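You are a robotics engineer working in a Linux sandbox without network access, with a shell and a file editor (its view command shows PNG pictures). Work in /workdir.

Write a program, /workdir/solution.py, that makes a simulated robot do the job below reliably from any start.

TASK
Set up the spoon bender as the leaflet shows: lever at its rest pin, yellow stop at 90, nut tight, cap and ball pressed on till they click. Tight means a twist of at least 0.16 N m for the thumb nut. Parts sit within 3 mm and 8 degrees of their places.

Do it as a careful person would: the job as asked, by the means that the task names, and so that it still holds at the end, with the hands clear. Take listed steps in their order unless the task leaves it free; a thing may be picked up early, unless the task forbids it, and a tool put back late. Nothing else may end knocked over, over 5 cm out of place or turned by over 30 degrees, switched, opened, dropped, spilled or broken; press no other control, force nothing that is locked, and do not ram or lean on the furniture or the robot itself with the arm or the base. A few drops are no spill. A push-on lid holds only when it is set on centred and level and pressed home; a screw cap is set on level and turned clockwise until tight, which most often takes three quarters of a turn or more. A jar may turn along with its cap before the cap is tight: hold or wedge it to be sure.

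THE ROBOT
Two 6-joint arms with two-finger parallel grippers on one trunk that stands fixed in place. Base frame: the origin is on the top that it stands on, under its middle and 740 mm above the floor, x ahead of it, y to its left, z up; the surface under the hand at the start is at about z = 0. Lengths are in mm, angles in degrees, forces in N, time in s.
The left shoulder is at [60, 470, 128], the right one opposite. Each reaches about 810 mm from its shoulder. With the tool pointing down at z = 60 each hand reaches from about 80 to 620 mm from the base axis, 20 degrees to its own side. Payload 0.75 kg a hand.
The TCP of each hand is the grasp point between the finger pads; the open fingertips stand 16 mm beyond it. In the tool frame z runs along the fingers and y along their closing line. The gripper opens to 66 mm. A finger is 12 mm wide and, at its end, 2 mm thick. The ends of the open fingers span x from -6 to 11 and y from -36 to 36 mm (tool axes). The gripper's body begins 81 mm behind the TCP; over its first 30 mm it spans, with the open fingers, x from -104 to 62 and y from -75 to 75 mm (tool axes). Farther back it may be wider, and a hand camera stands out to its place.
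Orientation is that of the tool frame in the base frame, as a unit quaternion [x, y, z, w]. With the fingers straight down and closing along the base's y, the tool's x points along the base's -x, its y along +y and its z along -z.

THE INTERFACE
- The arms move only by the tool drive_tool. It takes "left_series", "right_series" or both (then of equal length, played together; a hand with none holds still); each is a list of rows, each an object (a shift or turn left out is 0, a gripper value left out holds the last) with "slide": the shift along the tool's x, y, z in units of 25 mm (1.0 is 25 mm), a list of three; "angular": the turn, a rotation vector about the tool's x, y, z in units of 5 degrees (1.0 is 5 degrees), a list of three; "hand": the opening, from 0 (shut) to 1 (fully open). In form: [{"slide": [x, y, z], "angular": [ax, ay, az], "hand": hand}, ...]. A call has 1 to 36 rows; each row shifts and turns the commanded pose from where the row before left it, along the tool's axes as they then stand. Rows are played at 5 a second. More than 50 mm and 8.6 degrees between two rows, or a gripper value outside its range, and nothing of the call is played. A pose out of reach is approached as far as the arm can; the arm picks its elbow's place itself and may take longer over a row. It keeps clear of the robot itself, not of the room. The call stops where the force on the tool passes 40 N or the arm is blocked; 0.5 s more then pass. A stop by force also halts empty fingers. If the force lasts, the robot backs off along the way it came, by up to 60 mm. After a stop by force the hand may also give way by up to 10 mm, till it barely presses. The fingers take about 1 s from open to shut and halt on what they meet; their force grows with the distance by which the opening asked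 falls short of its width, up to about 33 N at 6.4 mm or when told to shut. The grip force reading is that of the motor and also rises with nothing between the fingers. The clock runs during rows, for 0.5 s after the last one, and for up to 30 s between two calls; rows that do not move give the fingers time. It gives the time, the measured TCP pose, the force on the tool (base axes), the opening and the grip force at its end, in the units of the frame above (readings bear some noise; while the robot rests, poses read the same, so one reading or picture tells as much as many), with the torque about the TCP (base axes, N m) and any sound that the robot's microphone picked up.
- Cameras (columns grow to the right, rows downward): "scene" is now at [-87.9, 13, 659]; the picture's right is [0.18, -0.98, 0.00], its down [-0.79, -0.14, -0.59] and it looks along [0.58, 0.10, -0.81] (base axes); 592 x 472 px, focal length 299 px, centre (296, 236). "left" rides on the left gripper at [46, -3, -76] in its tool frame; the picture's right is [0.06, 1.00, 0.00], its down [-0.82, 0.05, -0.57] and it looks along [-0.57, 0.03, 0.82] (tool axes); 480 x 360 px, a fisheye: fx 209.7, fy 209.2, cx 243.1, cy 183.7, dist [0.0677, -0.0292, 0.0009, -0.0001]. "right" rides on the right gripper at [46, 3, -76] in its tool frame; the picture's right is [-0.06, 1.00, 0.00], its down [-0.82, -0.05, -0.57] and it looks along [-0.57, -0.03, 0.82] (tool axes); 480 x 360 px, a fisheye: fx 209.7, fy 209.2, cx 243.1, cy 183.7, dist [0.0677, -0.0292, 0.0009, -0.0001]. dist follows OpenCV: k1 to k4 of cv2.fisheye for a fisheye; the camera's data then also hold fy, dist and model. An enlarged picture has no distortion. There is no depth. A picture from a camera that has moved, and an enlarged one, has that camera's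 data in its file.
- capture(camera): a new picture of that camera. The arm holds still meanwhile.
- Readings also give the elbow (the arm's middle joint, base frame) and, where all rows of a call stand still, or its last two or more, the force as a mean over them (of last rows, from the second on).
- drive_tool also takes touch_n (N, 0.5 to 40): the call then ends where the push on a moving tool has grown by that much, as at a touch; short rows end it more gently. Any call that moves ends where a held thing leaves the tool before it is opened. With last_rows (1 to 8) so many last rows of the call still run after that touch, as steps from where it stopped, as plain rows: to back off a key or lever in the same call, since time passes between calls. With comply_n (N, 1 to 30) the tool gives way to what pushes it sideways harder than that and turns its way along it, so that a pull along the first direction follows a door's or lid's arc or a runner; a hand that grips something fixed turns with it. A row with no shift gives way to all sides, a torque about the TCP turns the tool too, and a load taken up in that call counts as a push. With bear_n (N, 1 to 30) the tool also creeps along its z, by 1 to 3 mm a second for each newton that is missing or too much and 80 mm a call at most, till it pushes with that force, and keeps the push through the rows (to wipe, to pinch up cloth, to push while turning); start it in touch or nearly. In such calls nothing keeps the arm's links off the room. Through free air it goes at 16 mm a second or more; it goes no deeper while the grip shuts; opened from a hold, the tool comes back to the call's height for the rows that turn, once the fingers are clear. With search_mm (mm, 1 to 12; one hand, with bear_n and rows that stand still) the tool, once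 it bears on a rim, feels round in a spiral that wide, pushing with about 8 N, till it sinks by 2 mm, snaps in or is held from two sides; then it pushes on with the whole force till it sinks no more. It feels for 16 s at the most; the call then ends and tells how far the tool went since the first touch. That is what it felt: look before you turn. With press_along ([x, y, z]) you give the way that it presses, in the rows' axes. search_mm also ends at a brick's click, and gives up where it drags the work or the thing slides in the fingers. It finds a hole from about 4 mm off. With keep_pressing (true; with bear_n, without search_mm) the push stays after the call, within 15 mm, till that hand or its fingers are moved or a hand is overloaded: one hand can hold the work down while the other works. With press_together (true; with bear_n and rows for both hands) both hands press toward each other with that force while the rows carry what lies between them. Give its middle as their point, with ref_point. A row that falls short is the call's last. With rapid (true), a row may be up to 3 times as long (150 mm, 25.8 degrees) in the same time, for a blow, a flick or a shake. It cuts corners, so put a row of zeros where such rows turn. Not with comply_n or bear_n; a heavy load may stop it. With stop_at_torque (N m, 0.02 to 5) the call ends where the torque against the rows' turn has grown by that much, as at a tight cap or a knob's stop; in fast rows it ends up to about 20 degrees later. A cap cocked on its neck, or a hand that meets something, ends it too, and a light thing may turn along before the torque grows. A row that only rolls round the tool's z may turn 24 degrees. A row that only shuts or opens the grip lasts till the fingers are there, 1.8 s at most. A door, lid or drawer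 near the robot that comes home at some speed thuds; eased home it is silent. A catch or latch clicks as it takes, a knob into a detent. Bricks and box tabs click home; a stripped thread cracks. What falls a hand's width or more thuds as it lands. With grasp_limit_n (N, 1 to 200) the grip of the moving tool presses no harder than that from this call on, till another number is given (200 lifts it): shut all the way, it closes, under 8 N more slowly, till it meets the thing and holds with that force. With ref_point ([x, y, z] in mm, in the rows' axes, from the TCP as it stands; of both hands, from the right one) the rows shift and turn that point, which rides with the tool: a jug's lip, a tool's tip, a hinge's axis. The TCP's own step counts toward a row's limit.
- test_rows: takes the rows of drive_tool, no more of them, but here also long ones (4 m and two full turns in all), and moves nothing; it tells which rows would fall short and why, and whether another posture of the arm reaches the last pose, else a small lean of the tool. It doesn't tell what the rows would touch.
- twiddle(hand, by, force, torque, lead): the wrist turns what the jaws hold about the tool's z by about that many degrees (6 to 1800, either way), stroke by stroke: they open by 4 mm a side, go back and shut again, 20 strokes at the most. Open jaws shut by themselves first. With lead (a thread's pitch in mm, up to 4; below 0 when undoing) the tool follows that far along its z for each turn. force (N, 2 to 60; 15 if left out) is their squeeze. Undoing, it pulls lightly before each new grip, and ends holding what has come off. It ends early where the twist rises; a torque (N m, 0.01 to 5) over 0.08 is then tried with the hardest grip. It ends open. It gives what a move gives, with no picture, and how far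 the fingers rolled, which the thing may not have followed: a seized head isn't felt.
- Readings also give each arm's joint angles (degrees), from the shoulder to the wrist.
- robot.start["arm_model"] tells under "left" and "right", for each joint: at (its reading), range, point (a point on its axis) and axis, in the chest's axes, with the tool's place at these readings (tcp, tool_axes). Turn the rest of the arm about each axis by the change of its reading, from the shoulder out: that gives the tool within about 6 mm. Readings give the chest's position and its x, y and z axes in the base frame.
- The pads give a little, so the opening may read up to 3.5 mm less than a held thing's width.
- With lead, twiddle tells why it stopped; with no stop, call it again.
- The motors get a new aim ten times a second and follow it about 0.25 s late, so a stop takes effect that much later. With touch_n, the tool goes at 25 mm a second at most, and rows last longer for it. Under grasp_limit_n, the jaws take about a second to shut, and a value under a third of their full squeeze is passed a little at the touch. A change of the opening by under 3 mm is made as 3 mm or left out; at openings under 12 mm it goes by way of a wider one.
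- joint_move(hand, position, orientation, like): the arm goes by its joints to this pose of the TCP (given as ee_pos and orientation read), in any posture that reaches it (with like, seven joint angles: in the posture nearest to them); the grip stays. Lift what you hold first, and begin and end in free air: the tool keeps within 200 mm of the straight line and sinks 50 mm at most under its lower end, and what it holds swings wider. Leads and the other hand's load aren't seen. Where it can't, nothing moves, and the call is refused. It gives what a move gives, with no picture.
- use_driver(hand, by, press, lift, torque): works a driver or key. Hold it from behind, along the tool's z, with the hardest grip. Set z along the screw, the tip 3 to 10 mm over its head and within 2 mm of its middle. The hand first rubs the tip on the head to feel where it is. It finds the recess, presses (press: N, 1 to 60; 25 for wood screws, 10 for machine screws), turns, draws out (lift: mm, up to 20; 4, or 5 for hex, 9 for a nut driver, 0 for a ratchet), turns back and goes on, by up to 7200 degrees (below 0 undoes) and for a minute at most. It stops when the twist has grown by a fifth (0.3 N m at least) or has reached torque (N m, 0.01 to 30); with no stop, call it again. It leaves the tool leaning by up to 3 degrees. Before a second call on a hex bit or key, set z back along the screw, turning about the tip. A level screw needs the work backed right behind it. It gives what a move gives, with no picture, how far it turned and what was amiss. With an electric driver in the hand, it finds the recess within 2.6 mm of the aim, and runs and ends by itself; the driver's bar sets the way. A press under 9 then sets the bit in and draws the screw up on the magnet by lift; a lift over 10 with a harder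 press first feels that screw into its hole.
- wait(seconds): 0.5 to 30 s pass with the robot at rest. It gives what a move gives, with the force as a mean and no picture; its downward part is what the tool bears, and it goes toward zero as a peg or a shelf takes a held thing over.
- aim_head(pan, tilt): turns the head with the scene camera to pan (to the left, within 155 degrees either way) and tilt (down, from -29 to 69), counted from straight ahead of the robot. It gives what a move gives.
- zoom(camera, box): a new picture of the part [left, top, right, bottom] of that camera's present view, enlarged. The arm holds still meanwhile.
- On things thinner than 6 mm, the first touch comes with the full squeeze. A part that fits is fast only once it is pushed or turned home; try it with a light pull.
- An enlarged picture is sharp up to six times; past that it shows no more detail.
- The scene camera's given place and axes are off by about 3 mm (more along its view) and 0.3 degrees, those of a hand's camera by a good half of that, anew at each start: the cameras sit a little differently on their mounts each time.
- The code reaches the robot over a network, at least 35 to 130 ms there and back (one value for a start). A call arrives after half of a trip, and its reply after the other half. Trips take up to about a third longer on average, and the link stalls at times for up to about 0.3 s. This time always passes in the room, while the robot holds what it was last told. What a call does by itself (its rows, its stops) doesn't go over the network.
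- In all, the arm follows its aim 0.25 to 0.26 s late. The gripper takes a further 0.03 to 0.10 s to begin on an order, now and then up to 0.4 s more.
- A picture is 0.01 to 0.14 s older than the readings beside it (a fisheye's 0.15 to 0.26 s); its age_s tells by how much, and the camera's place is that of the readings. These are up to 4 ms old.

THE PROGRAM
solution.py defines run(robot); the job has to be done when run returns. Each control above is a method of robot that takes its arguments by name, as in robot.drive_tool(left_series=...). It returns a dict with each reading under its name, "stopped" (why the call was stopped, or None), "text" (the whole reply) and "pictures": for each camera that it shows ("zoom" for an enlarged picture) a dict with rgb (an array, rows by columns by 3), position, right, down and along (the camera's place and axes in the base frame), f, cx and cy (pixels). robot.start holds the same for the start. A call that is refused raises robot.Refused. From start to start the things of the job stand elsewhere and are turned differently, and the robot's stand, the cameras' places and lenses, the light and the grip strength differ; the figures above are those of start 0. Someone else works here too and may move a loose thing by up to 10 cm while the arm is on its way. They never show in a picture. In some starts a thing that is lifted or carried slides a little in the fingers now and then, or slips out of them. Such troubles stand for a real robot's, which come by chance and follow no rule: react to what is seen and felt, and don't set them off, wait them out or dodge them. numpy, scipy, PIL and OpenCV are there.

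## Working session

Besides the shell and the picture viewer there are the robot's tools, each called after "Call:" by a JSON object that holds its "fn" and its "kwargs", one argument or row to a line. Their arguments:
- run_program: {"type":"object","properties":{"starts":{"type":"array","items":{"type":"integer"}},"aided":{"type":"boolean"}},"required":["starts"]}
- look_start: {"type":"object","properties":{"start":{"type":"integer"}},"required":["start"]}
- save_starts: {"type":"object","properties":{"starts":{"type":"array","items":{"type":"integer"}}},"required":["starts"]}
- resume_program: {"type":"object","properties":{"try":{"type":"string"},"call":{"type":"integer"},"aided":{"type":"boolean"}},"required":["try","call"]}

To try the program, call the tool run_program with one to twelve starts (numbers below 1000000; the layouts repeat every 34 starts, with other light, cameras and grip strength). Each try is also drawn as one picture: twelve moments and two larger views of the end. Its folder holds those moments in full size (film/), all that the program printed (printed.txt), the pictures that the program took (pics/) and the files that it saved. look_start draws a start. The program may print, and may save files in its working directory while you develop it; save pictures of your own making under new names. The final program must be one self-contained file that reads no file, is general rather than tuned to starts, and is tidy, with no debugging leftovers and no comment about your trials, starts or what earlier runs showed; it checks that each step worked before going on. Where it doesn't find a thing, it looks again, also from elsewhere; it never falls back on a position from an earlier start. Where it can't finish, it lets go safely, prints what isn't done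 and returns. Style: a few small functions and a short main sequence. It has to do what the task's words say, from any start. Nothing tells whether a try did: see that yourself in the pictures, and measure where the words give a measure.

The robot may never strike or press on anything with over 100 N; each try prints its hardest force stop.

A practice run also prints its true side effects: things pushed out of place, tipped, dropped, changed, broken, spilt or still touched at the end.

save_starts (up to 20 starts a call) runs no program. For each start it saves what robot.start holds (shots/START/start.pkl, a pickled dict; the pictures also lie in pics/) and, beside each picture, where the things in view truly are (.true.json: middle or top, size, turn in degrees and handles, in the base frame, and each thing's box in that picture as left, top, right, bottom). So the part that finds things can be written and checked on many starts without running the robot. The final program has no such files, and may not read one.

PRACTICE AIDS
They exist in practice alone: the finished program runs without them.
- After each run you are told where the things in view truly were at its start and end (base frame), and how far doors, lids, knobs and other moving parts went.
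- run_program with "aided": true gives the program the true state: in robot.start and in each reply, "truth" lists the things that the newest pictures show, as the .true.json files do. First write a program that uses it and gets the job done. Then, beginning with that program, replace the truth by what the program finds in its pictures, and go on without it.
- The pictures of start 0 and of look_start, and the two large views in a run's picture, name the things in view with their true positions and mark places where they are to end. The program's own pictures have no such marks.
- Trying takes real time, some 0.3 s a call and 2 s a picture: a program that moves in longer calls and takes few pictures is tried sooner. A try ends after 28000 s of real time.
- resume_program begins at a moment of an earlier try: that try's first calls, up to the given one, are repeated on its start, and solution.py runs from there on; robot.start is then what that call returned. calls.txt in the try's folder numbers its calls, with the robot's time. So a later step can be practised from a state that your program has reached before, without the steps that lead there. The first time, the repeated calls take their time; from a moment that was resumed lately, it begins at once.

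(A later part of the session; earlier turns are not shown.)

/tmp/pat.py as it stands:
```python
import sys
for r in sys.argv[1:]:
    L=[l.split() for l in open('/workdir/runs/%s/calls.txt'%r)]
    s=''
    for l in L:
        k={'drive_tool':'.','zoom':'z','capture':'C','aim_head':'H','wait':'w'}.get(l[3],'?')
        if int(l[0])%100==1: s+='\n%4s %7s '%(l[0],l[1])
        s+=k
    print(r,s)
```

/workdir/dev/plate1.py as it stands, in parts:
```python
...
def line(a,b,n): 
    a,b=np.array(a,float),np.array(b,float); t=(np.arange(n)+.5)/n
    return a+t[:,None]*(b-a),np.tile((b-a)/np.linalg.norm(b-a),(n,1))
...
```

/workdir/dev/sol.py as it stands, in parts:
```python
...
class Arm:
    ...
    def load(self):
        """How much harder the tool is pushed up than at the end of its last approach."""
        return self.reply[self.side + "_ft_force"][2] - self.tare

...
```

View /workdir/view/m.png

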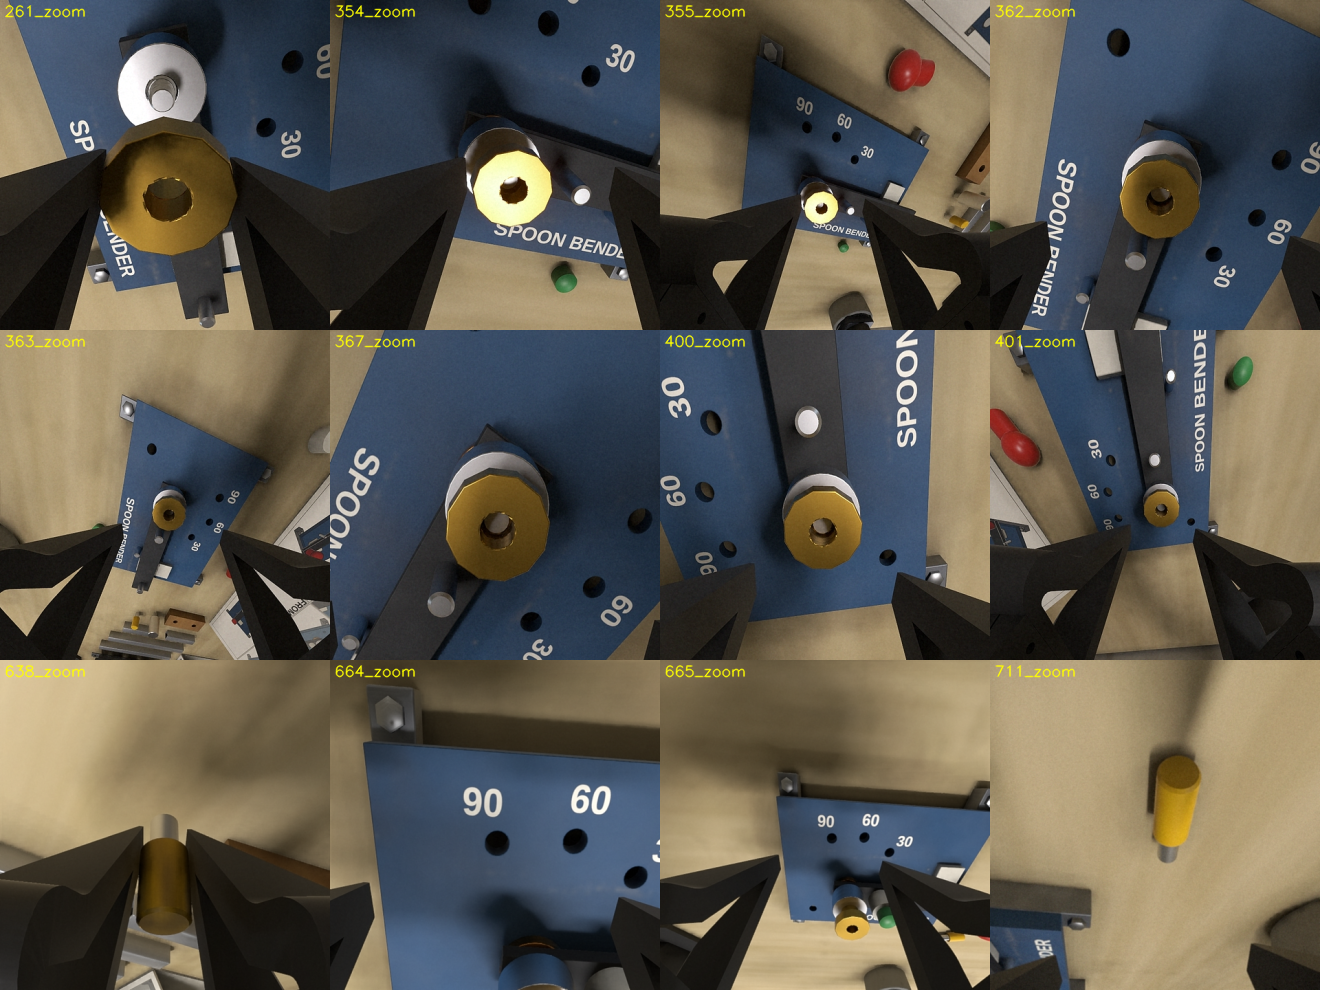

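Call:
{"fn": "run_program", "kwargs": {
  "starts": [181,186,189,194,197,201]
}}

```text
start 181: the program ran to its end; ended at 1384 s after 829 calls; force stops 0; side effects: none; picture: runs/056_start181/film.png
truly, at the start (base frame, mm): spacer ring middle [248.0, 285.0, 4.0], turned -93.0 degrees; bending lever middle [355.0, -44.0, 22.0], turned -2.0 degrees; forming die middle [401.0, 337.0, 12.0], turned -166.0 degrees; roller middle [170.0, 301.0, 12.0], turned -116.0 degrees; tall stop middle [400.0, -150.0, 33.0], turned -106.0 degrees; angle stop middle [352.0, -137.0, 25.0], turned -106.0 degrees; thumb nut middle [371.0, 245.0, 12.0], turned 165.0 degrees; push cap middle [232.0, -172.0, 8.0], turned 5.0 degrees; ball handle middle [167.0, -34.0, 15.0], turned 2.0 degrees; leaflet middle [574.0, -540.0, 133.0], turned -90.0 degrees; long tube middle [330.0, -340.0, 10.0], turned 0.0 degrees; long tube middle [350.0, -280.0, 10.0], turned 0.0 degrees; short tube middle [430.0, -220.0, 10.0], turned 0.0 degrees; short tube middle [310.0, -220.0, 10.0], turned 0.0 degrees; clamp bar middle [320.0, -740.0, 6.0], turned -90.0 degrees; locating stop middle [392.0, -807.0, 29.0], turned -90.0 degrees
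truly, at the end (base frame, mm): spacer ring middle [275.0, 130.0, 34.0], turned 120.0 degrees; bending lever middle [275.0, 58.0, 60.0], turned -90.0 degrees; forming die middle [275.0, 130.0, 60.0], turned 16.0 degrees; roller middle [275.0, 92.0, 60.0], turned -23.0 degrees; tall stop middle [239.0, 172.0, 43.0], turned 76.0 degrees; angle stop middle [336.0, 152.0, 35.0], turned 165.0 degrees; thumb nut middle [275.0, 130.0, 85.0], turned -8.0 degrees; push cap middle [275.0, 93.0, 81.0], turned 122.0 degrees; ball handle middle [275.0, -15.0, 73.0], turned 102.0 degrees; long tube middle [330.0, -340.0, 10.0], turned 0.0 degrees; long tube middle [350.0, -280.0, 10.0], turned 0.0 degrees; short tube middle [310.0, -220.0, 10.0], turned 0.0 degrees; leaflet middle [574.0, -540.0, 133.0], turned -90.0 degrees; short tube middle [430.0, -220.0, 10.0], turned 0.0 degrees; short stop rack middle [368.0, -147.0, 10.0], turned -105.0 degrees; clamp bar middle [320.0, -740.0, 6.0], turned -90.0 degrees
the bending lever is not where it was seen
the part slipped out of the fingers
the part slipped out of the fingers
the part slipped out of the fingers
The spoon bender is set up.

start 186: the program ran to its end; ended at 1666 s after 972 calls; force stops 0; side effects: none; picture: runs/056_start186/film.png
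truly, at the start (base frame, mm): spacer ring middle [199.0, 17.0, 4.0], turned -110.0 degrees; bending lever middle [396.0, -81.0, 22.0], turned -4.0 degrees; forming die middle [361.0, 288.0, 12.0], turned -127.0 degrees; roller middle [124.0, 282.0, 12.0], turned 56.0 degrees; tall stop middle [643.0, -145.0, 29.0], turned -3.0 degrees; angle stop middle [387.0, -183.0, 21.0], turned -51.0 degrees; thumb nut middle [325.0, 398.0, 12.0], turned -141.0 degrees; push cap middle [260.0, -168.0, 8.0], turned 147.0 degrees; ball handle middle [226.0, 131.0, 15.0], turned -131.0 degrees; long tube middle [380.0, -340.0, 10.0], turned 0.0 degrees; leaflet middle [624.0, -540.0, 133.0], turned -90.0 degrees; long tube middle [400.0, -280.0, 10.0], turned 0.0 degrees; short tube middle [360.0, -220.0, 10.0], turned 0.0 degrees; clamp bar middle [370.0, -740.0, 6.0], turned -90.0 degrees; short tube middle [480.0, -220.0, 10.0], turned 0.0 degrees; locating stop middle [442.0, -807.0, 29.0], turned -90.0 degrees
truly, at the end (base frame, mm): spacer ring middle [325.0, 130.0, 34.0], turned 64.0 degrees; bending lever middle [325.0, 58.0, 60.0], turned -90.0 degrees; forming die middle [325.0, 130.0, 60.0], turned -70.0 degrees; roller middle [325.0, 93.0, 60.0], turned -153.0 degrees; tall stop middle [289.0, 172.0, 43.0], turned 141.0 degrees; angle stop middle [386.0, 152.0, 35.0], turned 37.0 degrees; thumb nut middle [325.0, 130.0, 85.0], turned -171.0 degrees; push cap middle [325.0, 93.0, 81.0], turned 119.0 degrees; ball handle middle [325.0, -15.0, 73.0], turned 89.0 degrees; long tube middle [380.0, -340.0, 10.0], turned 0.0 degrees; long tube middle [400.0, -280.0, 10.0], turned 0.0 degrees; short tube middle [360.0, -220.0, 10.0], turned 0.0 degrees; short tube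 middle [480.0, -220.0, 10.0], turned 0.0 degrees; leaflet middle [624.0, -540.0, 133.0], turned -90.0 degrees; clamp bar middle [370.0, -740.0, 6.0], turned -90.0 degrees; short stop rack middle [460.0, -140.0, 10.0], turned -90.0 degrees
the part slipped out of the fingers
the part slipped out of the fingers
the forming die is not where it was seen
the part slipped out of the fingers
the part slipped out of the fingers
the part slipped out of the fingers
The spoon bender is set up.

start 189: the program ran to its end; ended at 1252 s after 802 calls; force stops 0; side effects: none; picture: runs/056_start189/film.png
truly, at the start (base frame, mm): spacer ring middle [105.0, 11.0, 4.0], turned 168.0 degrees; bending lever middle [306.0, -65.0, 22.0], turned 0.0 degrees; forming die middle [377.0, 292.0, 12.0], turned -41.0 degrees; roller middle [427.0, -58.0, 12.0], turned -10.0 degrees; tall stop middle [551.0, -146.0, 29.0], turned -23.0 degrees; angle stop middle [321.0, -121.0, 21.0], turned 69.0 degrees; thumb nut middle [202.0, 279.0, 12.0], turned 48.0 degrees; push cap middle [276.0, -124.0, 8.0], turned 36.0 degrees; ball handle middle [410.0, 65.0, 15.0], turned 67.0 degrees; short stop rack middle [410.0, -140.0, 10.0], turned -90.0 degrees; short tube middle [310.0, -220.0, 10.0], turned 0.0 degrees; short tube middle [430.0, -220.0, 10.0], turned 0.0 degrees; leaflet middle [560.0, 112.0, 133.0], turned -90.0 degrees; long tube middle [350.0, -280.0, 10.0], turned 0.0 degrees; long tube middle [330.0, -340.0, 10.0], turned 0.0 degrees
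truly, at the end (base frame, mm): spacer ring middle [275.0, 130.0, 34.0], turned -11.0 degrees; bending lever middle [275.0, 58.0, 60.0], turned -91.0 degrees; forming die middle [275.0, 130.0, 60.0], turned 77.0 degrees; roller middle [275.0, 92.0, 60.0], turned -72.0 degrees; tall stop middle [239.0, 172.0, 43.0], turned -113.0 degrees; angle stop middle [336.0, 152.0, 35.0], turned 69.0 degrees; thumb nut middle [275.0, 130.0, 85.0], turned -35.0 degrees; push cap middle [275.0, 93.0, 81.0], turned -24.0 degrees; ball handle middle [274.0, -15.0, 73.0], turned 32.0 degrees; long tube middle [330.0, -340.0, 10.0], turned 0.0 degrees; long tube middle [350.0, -280.0, 10.0], turned 0.0 degrees; short tube middle [310.0, -220.0, 10.0], turned 0.0 degrees; leaflet middle [574.0, -540.0, 133.0], turned -90.0 degrees; short tube middle [430.0, -220.0, 10.0], turned 0.0 degrees; clamp bar middle [320.0, -740.0, 6.0], turned -90.0 degrees; short stop rack middle [410.0, -140.0, 10.0], turned -90.0 degrees
The spoon bender is set up.

start 194: the program ran to its end; ended at 1348 s after 837 calls; force stops 0; side effects: none; picture: runs/056_start194/film.png
truly, at the start (base frame, mm): spacer ring middle [372.0, 490.0, 4.0], turned 83.0 degrees; bending lever middle [181.0, -32.0, 22.0], turned 18.0 degrees; forming die middle [252.0, 427.0, 12.0], turned 179.0 degrees; roller middle [310.0, 370.0, 12.0], turned 121.0 degrees; tall stop middle [342.0, -53.0, 12.0], turned -1.0 degrees; angle stop middle [320.0, -119.0, 25.0], turned -93.0 degrees; thumb nut middle [404.0, 391.0, 12.0], turned 8.0 degrees; push cap middle [189.0, -134.0, 8.0], turned 54.0 degrees; ball handle middle [417.0, 99.0, 15.0], turned 60.0 degrees; leaflet middle [574.0, -490.0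, 133.0], turned -90.0 degrees; long tube middle [330.0, -290.0, 10.0], turned 0.0 degrees; clamp bar middle [320.0, -690.0, 6.0], turned -90.0 degrees; long tube middle [350.0, -230.0, 10.0], turned 0.0 degrees; locating stop middle [392.0, -757.0, 29.0], turned -90.0 degrees; locating stop middle [448.0, -757.0, 29.0], turned -90.0 degrees; short tube middle [430.0, -170.0, 10.0], turned 0.0 degrees
truly, at the end (base frame, mm): spacer ring middle [275.0, 180.0, 34.0], turned 25.0 degrees; bending lever middle [275.0, 108.0, 60.0], turned -90.0 degrees; forming die middle [275.0, 180.0, 60.0], turned -90.0 degrees; roller middle [275.0, 142.0, 60.0], turned -147.0 degrees; tall stop middle [239.0, 222.0, 43.0], turned -142.0 degrees; angle stop middle [336.0, 202.0, 35.0], turned -34.0 degrees; thumb nut middle [275.0, 180.0, 85.0], turned 17.0 degrees; push cap middle [275.0, 143.0, 81.0], turned -5.0 degrees; ball handle middle [275.0, 35.0, 73.0], turned 121.0 degrees; long tube middle [330.0, -290.0, 10.0], turned 0.0 degrees; leaflet middle [574.0, -490.0, 133.0], turned -90.0 degrees; long tube middle [350.0, -230.0, 10.0], turned 0.0 degrees; clamp bar middle [320.0, -690.0, 6.0], turned -90.0 degrees; short tube middle [310.0, -170.0, 10.0], turned 0.0 degrees; short tube middle [430.0, -170.0, 10.0], turned 0.0 degrees; locating stop middle [392.0, -757.0, 29.0], turned -90.0 degrees
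the grip missed the spacer ring
The spoon bender is set up.

start 197: the program ran to its end; ended at 1726 s after 966 calls; force stops 0; side effects: none; picture: runs/056_start197/film.png
truly, at the start (base frame, mm): spacer ring middle [392.0, 402.0, 4.0], turned 134.0 degrees; bending lever middle [216.0, 42.0, 22.0], turned -25.0 degrees; forming die middle [174.0, 232.0, 12.0], turned 123.0 degrees; roller middle [278.0, 388.0, 12.0], turned 1.0 degrees; tall stop middle [511.0, -96.0, 29.0], turned 36.0 degrees; angle stop middle [541.0, -48.0, 21.0], turned 73.0 degrees; thumb nut middle [313.0, 440.0, 12.0], turned -163.0 degrees; push cap middle [112.0, -64.0, 8.0], turned 157.0 degrees; ball handle middle [405.0, 185.0, 15.0], turned 159.0 degrees; leaflet middle [574.0, -440.0, 133.0], turned -90.0 degrees; clamp bar middle [320.0, -640.0, 6.0], turned -90.0 degrees; locating stop middle [392.0, -707.0, 29.0], turned -90.0 degrees; locating stop middle [448.0, -707.0, 29.0], turned -90.0 degrees; long tube middle [330.0, -240.0, 10.0], turned 0.0 degrees; square stop rack middle [420.0, -735.0, 12.0], turned -90.0 degrees; locating stop middle [392.0, -763.0, 29.0], turned -90.0 degrees
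truly, at the end (base frame, mm): spacer ring middle [275.0, 230.0, 34.0], turned 106.0 degrees; bending lever middle [275.0, 158.0, 60.0], turned -90.0 degrees; forming die middle [275.0, 230.0, 60.0], turned 43.0 degrees; roller middle [274.0, 193.0, 60.0], turned -76.0 degrees; tall stop middle [511.0, -96.0, 29.0], turned 36.0 degrees; angle stop middle [541.0, -48.0, 21.0], turned 73.0 degrees; thumb nut middle [275.0, 230.0, 85.0], turned -32.0 degrees; push cap middle [275.0, 193.0, 81.0], turned 12.0 degrees; ball handle middle [-51.0, -150.0, 15.0], turned -54.0 degrees; leaflet middle [574.0, -440.0, 133.0], turned -90.0 degrees; long tube middle [330.0, -240.0, 10.0], turned 0.0 degrees; clamp bar middle [320.0, -640.0, 6.0], turned -90.0 degrees; leaflet middle [562.0, 262.0, 133.0], turned -88.0 degrees; long tube middle [350.0, -180.0, 10.0], turned 0.0 degrees; locating stop middle [392.0, -707.0, 29.0], turned -90.0 degrees; locating stop middle [448.0, -707.0, 29.0], turned -90.0 degrees
the part slipped out of the fingers
the grip missed the thumb nut
the part slipped out of the fingers
the part slipped out of the fingers
the ball handle is not found
the ball handle is not found
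the ball handle is not found
the ball handle is not found
the ball handle is not found
the ball handle is not found
the ball handle is not found
the ball handle is not found
Not done: ball handle, angle stop, tall stop

start 201: the program ran to its end; ended at 1036 s after 653 calls; force stops 0; side effects: none; picture: runs/056_start201/film.png
truly, at the start (base frame, mm): spacer ring middle [206.0, 239.0, 4.0], turned -116.0 degrees; bending lever middle [250.0, -85.0, 22.0], turned 178.0 degrees; forming die middle [87.0, 215.0, 12.0], turned 100.0 degrees; roller middle [122.0, 139.0, 12.0], turned -43.0 degrees; tall stop middle [485.0, -147.0, 29.0], turned 165.0 degrees; angle stop middle [393.0, -41.0, 21.0], turned -85.0 degrees; thumb nut middle [291.0, 311.0, 12.0], turned -1.0 degrees; push cap middle [101.0, -73.0, 8.0], turned 155.0 degrees; ball handle middle [172.0, -204.0, 15.0], turned 37.0 degrees; short stop rack middle [410.0, -140.0, 10.0], turned -90.0 degrees; leaflet middle [555.0, 119.0, 133.0], turned -90.0 degrees; short tube middle [310.0, -220.0, 10.0], turned 0.0 degrees; short tube middle [430.0, -220.0, 10.0], turned 0.0 degrees; long tube middle [350.0, -280.0, 10.0], turned 0.0 degrees; long tube middle [330.0, -340.0, 10.0], turned 0.0 degrees
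truly, at the end (base frame, mm): spacer ring middle [275.0, 130.0, 34.0], turned -56.0 degrees; bending lever middle [274.0, 58.0, 60.0], turned -91.0 degrees; forming die middle [275.0, 130.0, 60.0], turned 41.0 degrees; roller middle [275.0, 92.0, 60.0], turned -104.0 degrees; tall stop middle [239.0, 172.0, 43.0], turned -165.0 degrees; angle stop middle [336.0, 152.0, 35.0], turned 98.0 degrees; thumb nut middle [275.0, 130.0, 85.0], turned 0.0 degrees; push cap middle [275.0, 93.0, 81.0], turned -145.0 degrees; ball handle middle [273.0, -15.0, 73.0], turned 100.0 degrees; long tube middle [330.0, -340.0, 10.0], turned 0.0 degrees; long tube middle [350.0, -280.0, 10.0], turned 0.0 degrees; short tube middle [310.0, -220.0, 10.0], turned 0.0 degrees; leaflet middle [574.0, -540.0, 133.0], turned -90.0 degrees; short tube middle [430.0, -220.0, 10.0], turned 0.0 degrees; clamp bar middle [320.0, -740.0, 6.0], turned -90.0 degrees; short stop rack middle [410.0, -140.0, 10.0], turned -90.0 degrees
The spoon bender is set up.
```

```bash
cd /workdir; cmp solution.py dev/final5.py && echo plain5; python3 /tmp/pat.py 056_start197; cat dev/src/f_find.py
```

```text
plain5
056_start197 
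   1     1.2 ..HCz.z..z.z.z.z.z..z..z.z.z.Czzzzzz..z............z..zzz..............................zz....z......
 101   168.7 ........z...zzz.........................zz....zz...................zz...z.....................zz..Cz
 201   297.6 zzzzz..z................z...zzz.......................zz....z....................zz..Czzzzzz..z.....
 301   450.8 ........z...zzz.............................................................................zz...zz.
 401   654.2 ..z.................z...zzz.....................zz....z............z...zzz.............zz...........
 501   785.5 ..zz..CzzzzzzCzzzzzz.z.z.z.z.z.z..z.z.z.z.z.z....z.............z...z.......zz..Czzzzzz..z...........
 601   988.2 ...z......CzzzzzzCzzzzzz.z.z.z.z.z.z..z.z.z.z.z.z....zz..CzzzzzzCzzzzzz.z.z.z.z.z.z..z.z.z.z.z.z...C
 701  1191.0 zzzzzzCzzzzzz.z.z.z.z.z.z..z.z.z.z.z.z....zz..CzzzzzzCzzzzzz.z.z.z.z.z.z..z.z.z.z.z.z...CzzzzzzCzzzz
 801  1371.0 zz.z.z.z.z.z.z..z.z.z.z.z.z....zz..CzzzzzzCzzzzzz.z.z.z.z.z.z..z.z.z.z.z.z...CzzzzzzCzzzzzz.z.z.z.z.
 901  1578.3 z.z..z.z.z.z.z.z....zz..CzzzzzzCzzzzzz.z.z.z.z.z.z..z.z.z.z.z.z...
# ---------------------------------------------------------------- finding things

# The parts' tints against the table's, the most telling first.
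TINTS = {BALL: (-0.7, 1.1, 0.15), CAP: (-0.4, -0.76, -0.3), "angle stop": (-0.23, 0.13, -1.06),
         NUT: (-0.7, 0.16, -0.66), "spacer ring": (-0.8, 0.32, -0.5), LEVER: (-0.9, -0.12, 0.25),
         "roller": (0.35, -0.08, 0.17), "forming die": (-0.3, -0.07, 0.16), "tall stop": (-0.25, -0.06, 0.15)}
LYING = {BALL: [80.5], "angle stop": [79.5], NUT: [90, 63]}      # tilts; other parts lie level
EITHER_WAY = ("spacer ring", "forming die", "roller")            # alike at both ends
SURE, CLEAR, LIKELY, FAINT = 0.62, 0.5, 0.45, 0.35               # supports of a fit
LEAFLET_FACE, LEAFLET = Box((-210, 0, 0), (210, 301, 0)), Box((-210, 0, -170), (210, 301, 0))


def mosaic(bench):
    """One sharp view of the whole working area, joined from six enlarged pictures."""
    whole, rows = bench.look(), []
    for top in (132, 250):
        boxes = [[left, top, left + 148, top + 118] for left in (74, 222, 370)]
        tiles = [bench.robot.zoom(camera="scene", box=box)["pictures"]["zoom"] for box in boxes]
        means = [whole.rgb[y0:y1, x0:x1].mean((0, 1)) for x0, y0, x1, y1 in boxes]
        gains = [np.float32(mean / tile["rgb"].mean((0, 1))) for tile, mean in zip(tiles, means)]
        rows.append(np.hstack([tile["rgb"] * gain for tile, gain in zip(tiles, gains)]))
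    picture = dict(tiles[0], rgb=np.vstack(rows), cy=tiles[0]["cy"] + len(rows[0]))
    return View(picture, whole.locate)


def find_furniture(bench):
    """The two leaflets, the back wall behind them, and the left wall, where the table's brightness drops."""
    view, wall = bench.whole, Box((0, -2000, 0), (500, 2000, 1500))
    for ys in (range(-60, 420, 5), range(-660, -330, 5)):
        spots = np.array([[x, y, 0.0] for x in range(370, 640, 5) for y in ys])
        guesses = [view.match(LEAFLET_FACE, turn("z", yaw) @ turn("x", 61.7), spots) for yaw in range(-114, -65, 2)]
        bench.solids.append((shift(-5) @ likeliest(guesses, 1)[0][1], LEAFLET))
    bench.solids.append((shift(max(pose[0, 3] for pose, _ in bench.solids) + 200), wall))
    ys = np.arange(540, 760, 2.0)
    brightness = sample(view.tones[..., 0], view.pixels([[[x, y, 0] for x in range(250, 480, 6)] for y in ys]))
    drop = np.clip(brightness[:-4] - brightness[4:], -0.25, 0.25).mean(1)
    bench.solids.append((shift(y=ys[drop.argmax()]) @ turn("z", 90), wall))


def mark(name):
    """A point of a part round which its tint shows."""
    return np.array([90, 0, 10] if name == LEVER else [0, 0, 0.85 * PARTS[name].height])


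def resting(name, tilt, yaw=0):
    """A part's pose on the table, with its mark over the origin."""
    pose = turn("z", yaw) @ turn("y", tilt) @ shift(*-mark(name))
    return shift(z=-heights(name, pose).min()) @ pose


def attitudes(name):
    """The poses in which a part usually rests, and those in which it may also."""
    if name == LEVER:
        return [turn("z", yaw) @ resting(name, 0) for yaw in range(0, 360, 4)], []
    lying = [turn("z", yaw) @ pose for pose in [resting(name, tilt) for tilt in LYING.get(name, [90])]
             for yaw in range(0, 360, 12)]
    if name == BALL:
        return lying + [resting(name, 0)], []
    return [resting(name, 0)], lying + [resting(name, 180)] * (name not in EITHER_WAY)


def fits(view, name, guesses, rise, count=6):
    """A part's fits that start from the likeliest guesses (score, pose); rise: how far heights may be off."""
    for _, pose in likeliest(guesses, count):
        spin = 4 if name == LEVER else 0.01
        spread = [4, 4, rise, 0.2, 0.2, spin] if abs(pose[2, 2]) > 0.9 else [rise, 4, 4, 8, 1, 0.01]
        for reaches in (FINE, FINE[2:]):
            yield refine([view], PARTS[name].shape, pose, spread, reaches)


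def best_fit(view, name, choices, credit=lambda fit: fit.support):
    """Of some fits of a part, the one that explains most of a view."""
    def merit(fit):
        return (credit(fit) - 0.3) * view.shows(view.outline(PARTS[name].shape, fit.pose)[1]).sum()

    return max(choices, key=merit, default=NO_FIT)


def patches(bench, view, name):
    """The pixels of a part's tint, in open view, that nothing known accounts for; in small groups."""
    known = [(pose, PARTS[other].shape) for other, pose in bench.poses.items()
             if other != name and (other != LEVER or LEVER in bench.loose)]
    known += [(bench.plate, solid) for solid in (POST, REST_PIN)] + ROBOT_SOLIDS[1:]
    leeway = [0.35, 0.1, 0.14] + 0.25 * np.abs(TINTS[name])
    mask = (norm((view.tints - TINTS[name]) / leeway, axis=2) < 1) & (view.covered(known) == 0)
    mask = cv2.dilate(cv2.erode(mask.astype(np.uint8), np.ones((4, 4))), np.ones((17, 17)))
    pixels = np.argwhere(mask[::3, ::3])[:, ::-1] * 3
    rays = np.array([view.on_level(pixels, z) for z in (10, 50, 90, 130)])
    nearest = [40, -430 if name in bench.strayed else -290]      # another job's parts lie to the right
    return grouped(pixels[(rays[0, :, :2] > nearest).all(1) & (distance(bench.solids, rays) > 0).all(0)], 120)


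def stands(bench, view, pixels, height):
    """For each level top, the spots on it over which a point at some height would show in these pixels."""
    for frame, box in bench.tops():
        spots = view.on_level(pixels, height + carry(frame, box.high)[2]) - height * UP
        spots = spots[(box.distance(carry(inv(frame), spots)) < 1) & (distance(bench.tops(), spots + UP) > 0)]
        if len(spots):
            yield spots


def find_part(bench, view, name):
    """Searches a view for a part, on the table and on the bender."""
    guesses, groups = [], patches(bench, view, name)
    for poses in attitudes(name):
        for patch in groups:
            matches = [view.match(PARTS[name].shape, pose, spots) for pose in poses
                       for spots in stands(bench, view, patch, carry(pose, mark(name))[2])]
            guesses += likeliest(matches, 3)
        fit = best_fit(view, name, fits(view, name, guesses, 0.1, 36), lambda fit: bench.credit(name, fit))
        if fit.support > SURE and name not in bench.strayed:
            break
    return fit


def survey(bench):
    """Finds the loose parts, and the other things on the table, with both arms out of the way."""
    for arm in bench.arms.values():
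        park(arm)
    view = mosaic(bench)
    bench.poses = {name: pose for name, pose in bench.poses.items() if name not in bench.loose}
    for name in filter(bench.loose.__contains__, TINTS):
        fit = find_part(bench, view, name)
        if bench.credit(name, fit) > SURE:
            bench.poses[name] = fit.pose
    known = cv2.dilate(view.covered(bench.things()[len(bench.solids):]), np.ones((9, 9)))
    other = cv2.erode((norm(view.tints / [0.6, 0.07, 0.11], axis=2) > 1).astype(np.uint8), np.ones((3, 3))) > known
    spots = view.on_level(np.argwhere(other[::3, ::3])[:, ::-1] * 3, 20)
    bench.clutter = spots[(spots[:, 0] > 40) & (distance(bench.solids, spots) > 0)]


def backing(bench, views, name, pose):
    """How well all the views that should show a part in this pose bear it out."""
    supports, shape = [0.35, 0.35], PARTS[name].shape
    for view in views:
        sight_line = np.linspace(framing(name, pose)[0], view.pose[:3, 3], 60)[1:20]
        if view.shows(view.outline(shape, pose)[1]).mean() > 0.7 and bench.gaps(sight_line, name).min() > 0:
            guess = view.match(shape, placed(pose, 0), grid(9, 1) + pose[:3, 3])
            supports.append(clearest(fits(view, name, [guess], 0.1)).support)
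    return np.mean(supports) * 0.9 ** bench.repeats(name, pose)


def scout(bench, name):
    """Looks for a part also from the hands, which see what is hidden from the head."""
    views = [mosaic(bench)]
    for side, bearings in (("left", (-10, -35, -60)), ("right", (20, 45, 65))):
        arm = bench.arms[side]
        for bearing, roll in itertools.product(bearings, (-90, 90)):
            arm.swing(np.array([bearing, 5, 85, 0, 90, roll]))
            views.append(arm.look())
        park(arm)
    poses = [find_part(bench, view, name).pose for view in views] + bench.mistakes[name]
    for score, pose in likeliest([(backing(bench, views, name, pose), pose) for pose in poses if pose is not None], 1):
        if score > LIKELY:
            bench.poses[name] = pose


def framing(name, pose):
    """The point and the radius of a view that shows a part."""
    half = PARTS[name].height / 2
    return (carry(pose, [70, 0, 10]), 110) if name == LEVER else (carry(pose, half * UP), half + 35)


def aligned(name, pose, like):
    """A part's pose, spun about its axis, if it is round, to be as near to another pose as it can."""
    spin = inv(pose) @ like
    return pose if name == LEVER else pose @ turn("z", heading([spin[0, 0] + spin[1, 1], spin[1, 0] - spin[0, 1]]))


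def spots_round(name, pose):
    """The spots near the one on which a part rests."""
    return grid(24, 0.9) + [*carry(pose, mark(name))[:2], heights(name, pose).min()]


def matches_on(view, name, poses, spots):
    """A part's best match on some spots for each pose, also higher and lower, as the camera's place is unsure."""
    return [view.match(PARTS[name].shape, pose, spots + rise * UP) for pose in poses for rise in (-7, 0, 7)]


def fit_near(view, name, pose):
    """A part's best fit near a pose; shadows and gleams mislead, so it is sought from many starts."""
    spots, yaws = spots_round(name, pose), [0] if upright(pose) and name != LEVER else range(-9, 10, 3)
    poses = [turn("z", yaw) @ shift(*-spots.mean(0)) @ pose for yaw in yaws]
    guesses = [guess for group in grouped(spots, 8) for guess in likeliest(matches_on(view, name, poses, group), 2)]
    best = clearest(fits(view, name, guesses, 3, 30))
    level = shift(z=(pose - best.pose)[2, 3]) @ best.pose
    guesses = [(0, shift(*step + rise * UP) @ level) for step in grid(6, 3) for rise in (-4, 3)]
    return clearest([best, *fits(view, name, guesses, 3, len(guesses))])


def fit_either_end(view, name, pose):
    """A part's best fit near a pose or, if it lies on its side, near that pose turned end for end."""
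    middle, ends = framing(name, pose)[0], [0] if abs(pose[2, 2]) > 0.9 or name in EITHER_WAY else [0, 180]
    poses = [shift(*middle) @ turn("z", end) @ shift(*-middle) @ pose for end in ends]
    return best_fit(view, name, [fit_near(view, name, start) for start in poses], lambda fit: fit.support - 0.25)


def look_closely(bench, arm, name, laid):
    """Measures a part from the hand that hovers over it; tells whether it lies as it was thought to.

    Unless a hand has just laid it there, it has to show well, and it may lie end for end.
    """
    pose = bench.poses.pop(name)
    view = arm.look(*framing(name, pose))
    same = (fit_near if laid else fit_either_end)(view, name, pose)
    others = fits(view, name, matches_on(view, name, sum(attitudes(name), []), spots_round(name, pose)), 3)
    fit = best_fit(view, name, [same] + [fit._replace(support=0.8 * fit.support) for fit in others])
    if fit is not same:
        fit = fit_either_end(view, name, fit.pose)
    NOTE("  close", SHOW("close_" + name, fit.pose))
    if fit.support < (FAINT if laid else CLEAR):
        bench.mistakes[name].append(pose)
        raise Trouble(f"the {name} is not where it was seen")
    bench.poses[name] = aligned(name, fit.pose, pose)
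    return abs(step_between(pose, bench.poses[name])).max() < 15


def sight_lever(bench, views, plate):
    """Measures how the lever is turned on its post, by the sides of its bar; tells whether they are seen."""
    post = shift(*PARTS[LEVER].seat[:3, 3])
    for angles, enough in ((lever_angle(bench) + np.arange(-2, 2.2, 0.7), 0.4), (np.arange(-2, 50, 0.7), 0.55)):
        poses = sorted((plate @ post @ turn("z", angle) for angle in angles), key=lambda pose: -sum(
            view.match(bar_sides, placed(pose, 0), pose[None, :3, 3])[0] for view in views))
        fit = clearest(refine(views, bar_sides, pose, [0.3, 0.3, 0.3, 0.1, 0.1, 1], FINE[1:]) for pose in poses[:3])
        NOTE("  lever %.2f" % heading((inv(plate) @ fit.pose)[:2, 0]), SHOW("lever", fit.pose))
        if fit.support > enough:
            bench.poses[LEVER] = bench.plate @ inv(plate) @ fit.pose
            return True
    return False


def lever_angle(bench):
    return heading((inv(bench.plate) @ bench.poses[LEVER])[:2, 0])


def sight_seat(bench, arm, name, near, strict=False):
    """A part's seat as the hand that hovers over it sees it; near: its enlarged view; strict: the lever must show."""
    views = [arm.look(), near]
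    plate = refine(views, plate_shape, bench.plate, [1, 1, 1, 0.3, 0.3, 0.3], FINE).pose
    if PARTS[name].on == LEVER and not sight_lever(bench, views, plate) and strict:
        raise Trouble("the lever is not seen on its post")
    return plate @ inv(bench.plate) @ bench.seat(name)


def find_on_seat(bench, arm, name):
    """Looks at a seat from the hand that hovers over it; if the part is on its pin, notes its pose."""
    bench.poses.pop(name, None)
    point, radius = framing(name, bench.seat(name))
    view = arm.look(point, max(radius, 60))
    seat = sight_seat(bench, arm, name, view)
    spots, yaws = grid(1.5, 0.5) + seat[:3, 3], range(-6, 7, 2) if name == LEVER else [0]
    guesses = [view.match(PARTS[name].shape, turn("z", yaw) @ placed(seat, 0), spots + rise * UP)
               for rise in range(0, int(PARTS[name].depth) + 2, 2) for yaw in yaws]
    fit = best_fit(view, name, fits(view, name, guesses, 2, 18))
    NOTE("  close", SHOW("close_" + name, fit.pose))
    NOTE("  seat", step_between(seat, fit.pose))
    if fit.support > LIKELY and norm(step_between(seat, fit.pose)[:2]) < 3.5:
        bench.poses[name] = bench.seat(name) @ inv(seat) @ fit.pose


def off_seat(bench, name):
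    """How far from its seat a part is known to be."""
    return norm((bench.poses[name] - bench.seat(name))[:3, 3]) if name in bench.poses else np.inf
```

View /workdir/runs/056_start197/film.png

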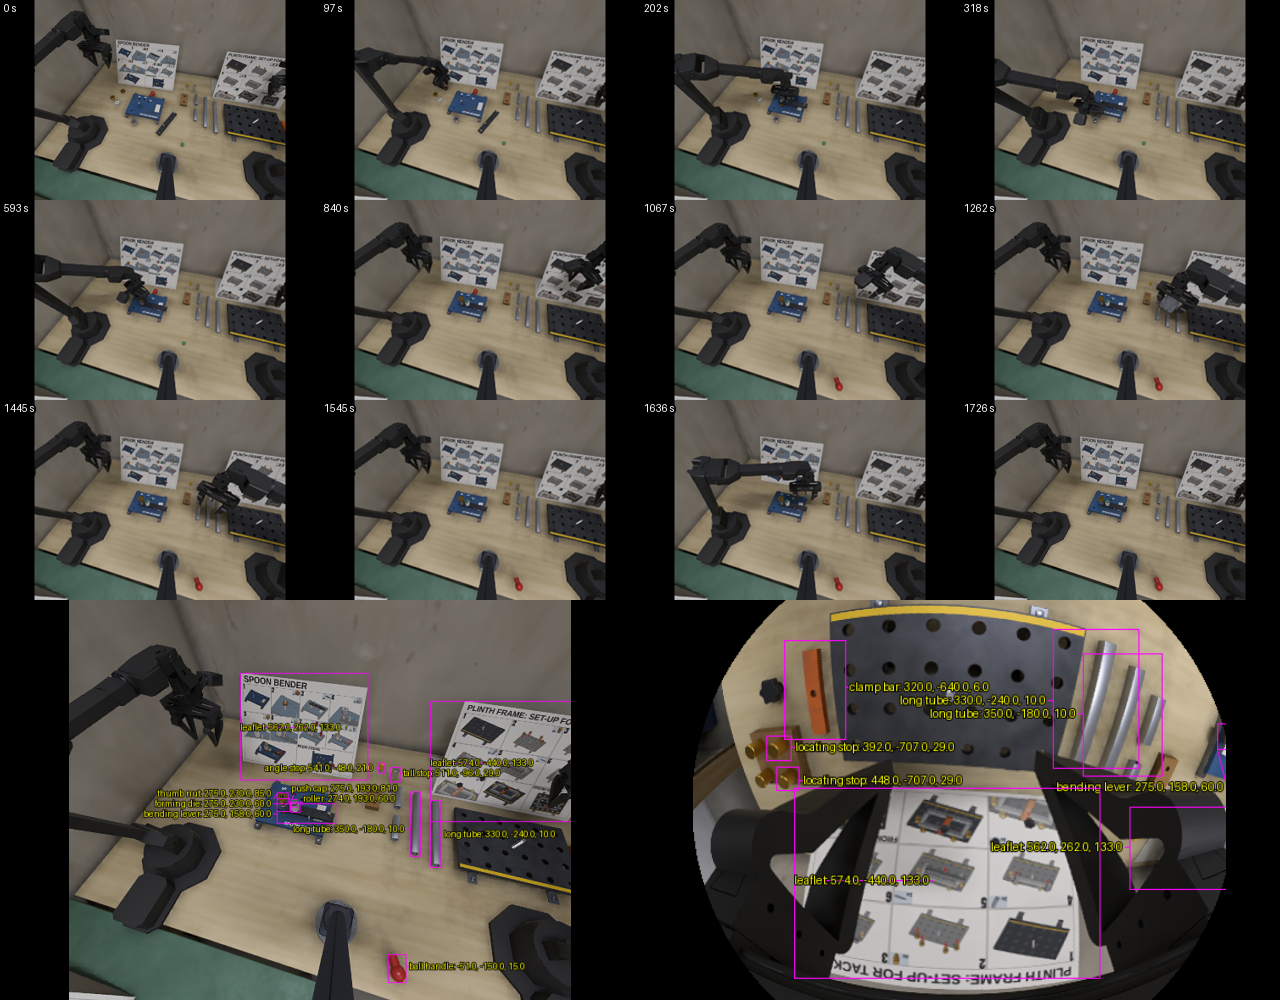

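```bash
cd /workdir; sed -n 1,97p dev/src/c_vision.py; grep -n -E 'HAND_BODY|JAW_RAIL' dev/src/b_shapes.py; cat > /tmp/e.py <<'E'
import json,glob,cv2,numpy as np
ims=[]
for r in ['056_start197','056_start181','056_start186','055_start192','055_start196','052_start170']:
    f=sorted(glob.glob('/workdir/runs/%s/pics/*_scene.png'%r))[-1]; c=json.load(open(f[:-4]+'.json')); im=cv2.imread(f)
    X,Y=np.meshgrid(np.arange(300,-260,-2.),np.arange(650,-650,-2.),indexing='ij'); P=np.stack([X,Y,0*X],-1)-c['position']
    z=P@c['along']; u=c['cx']+c['f']*(P@c['right'])/z; v=c['cy']+c['f']*(P@c['down'])/z
    o=cv2.remap(im,u.astype('f'),v.astype('f'),1)
    for x in (40,-100,-200): cv2.line(o,(0,(300-x)//2),(650,(300-x)//2),(255,0,255),1)
    ims.append(o)
cv2.imwrite('/workdir/view/m.png',np.vstack([np.hstack(ims[i:i+2]) for i in (0,2,4)]))
E
python3 /tmp/e.py
```

```text
# ---------------------------------------------------------------- measuring in pictures

Fit = namedtuple("Fit", "pose support weight")     # support: the share of the outline that is seen
NO_FIT = Fit(None, 0, None)
# A tint is lightness, red against green and blue against green, all as logarithms.
TINT_AXES = np.array([[1 / 3, 1, 0], [1 / 3, -1, -1], [1 / 3, 0, 1]], np.float32)


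def camera_pose(picture):
    pose = shift(*picture["position"])
    axes = np.column_stack([picture[key] for key in ("right", "down", "along")])
    pose[:3, :3] = Rotation.from_matrix(axes).as_matrix()
    return pose


class View:
    """An undistorted picture; `locate` tells its camera's pose by the errors known at the time."""

    def __init__(self, picture, locate, depth=750):
        self.locate, self.pose, self.f, self.depth = locate, locate(), picture["f"], depth
        self.centre = np.array([picture["cx"], picture["cy"]]) - 0.5
        self.rgb = cv2.GaussianBlur(picture["rgb"].astype(np.float32), (0, 0), 0.9)
        self.size = np.array(self.rgb.shape[1::-1])
        red, _, blue = np.moveaxis(self.rgb, 2, 0)
        self.cues = {BLUE: np.log(np.maximum(blue - red, 0) + 12) / 2, LIGHT: np.log(blue + 8)}
        self.tones = np.log(self.rgb + 12)
        self.clear = np.pad(np.ones(self.size[::-1] - 8, bool), 4)

    def pixels(self, points):
        local = carry(inv(self.pose), points)
        return local[..., :2] / np.maximum(local[..., 2:], 1) * self.f + self.centre

    def cells(self, pixels):
        x, y = np.moveaxis(np.clip(pixels + 0.5, 0, self.size - 1).astype(int), -1, 0)
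        return y, x

    def shows(self, pixels):
        return self.clear[self.cells(pixels)]

    def on_level(self, pixels, z):
        """Where the rays through these pixels meet a level plane."""
        flat = (np.asarray(pixels, float) - self.centre) / self.f
        rays = np.insert(flat, 2, 1, axis=-1) @ self.pose[:3, :3].T
        return self.pose[:3, 3] + rays * (z - self.pose[2, 3]) / np.minimum(rays[..., 2:], -1e-3)

    def outline(self, shape, pose):
        """A shape's visible edge points: own coordinates, pixels, pixel normals and cues."""
        points, tangents, cues = shape(carry(inv(pose), self.pose[:3, 3]))
        pixels = self.pixels(carry(pose, points))
        along = self.pixels(carry(pose, points + 0.1 * tangents)) - pixels
        normals = along[:, ::-1] * [1, -1] / (norm(along, axis=1, keepdims=True) + 1e-9)
        return points, pixels, normals, cues

    @cached_property
    def grain(self):
        """Each pixel's edge as a complex number: its clearness, and its direction doubled."""
        width = float(max(self.f / self.depth, 1.4))
        doubled, strength = 0, (0.04 / width) ** 2
        for tone in cv2.split(self.tones):
            down, right = np.gradient(cv2.GaussianBlur(tone, (0, 0), 0.4 * width))
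            doubled += (right + 1j * down) ** 2
            strength += right ** 2 + down ** 2
        return gaussian_filter(doubled / strength, 0.8 * width)

    @cached_property
    def tints(self):
        """Each pixel's tint against the table's, which fills most of the working area."""
        pixels = self.pixels(grid(250, 10) + [300, 100, 0])
        pixels = pixels[self.shows(pixels)]
        table = sample(self.tones, pixels) if len(pixels) else self.tones[self.clear]
        return (self.tones - np.median(table, axis=0)) @ TINT_AXES

    def match(self, shape, attitude, spots):
        """Score and pose where, of some neighbouring spots, a shape's outline follows the edges best."""
        points, _, normals, _ = self.outline(shape, shift(*spots.mean(0)) @ attitude)
        cells = self.cells(self.pixels(carry(attitude, points[::2]) + spots[:, None]))
        scores = (((self.grain[cells] * (normals[::2] @ [1, -1j]) ** 2).real - 0.1) * self.clear[cells]).sum(1)
        return scores.max(), shift(*spots[scores.argmax()]) @ attitude

    def covered(self, things):
        """The mask of the pixels that these things (pose, shape) fill."""
        mask = np.zeros(self.rgb.shape[:2], np.uint8)
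        for pose, shape in things:
            pixels = np.clip(self.outline(shape, pose)[1], -9000, 9000)
            cv2.fillConvexPoly(mask, cv2.convexHull(pixels.astype(np.int32)), 1)
        return mask


def likeliest(matches, count):
    """The best few of some matches (score, pose)."""
    return sorted(matches, key=lambda match: -match[0])[:count]


def clearest(choices):
    """Of some fits, the one with the most support."""
    return max(choices, key=lambda fit: fit.support)

159:JAW_RAIL = Box((-30, -75, -120), (30, 75, -81))
160:HAND_BODY = np.vstack([box.filled(25) for box in (
161:    JAW_RAIL, Box((-108, -25, -145), (-55, 25, -81)),
```

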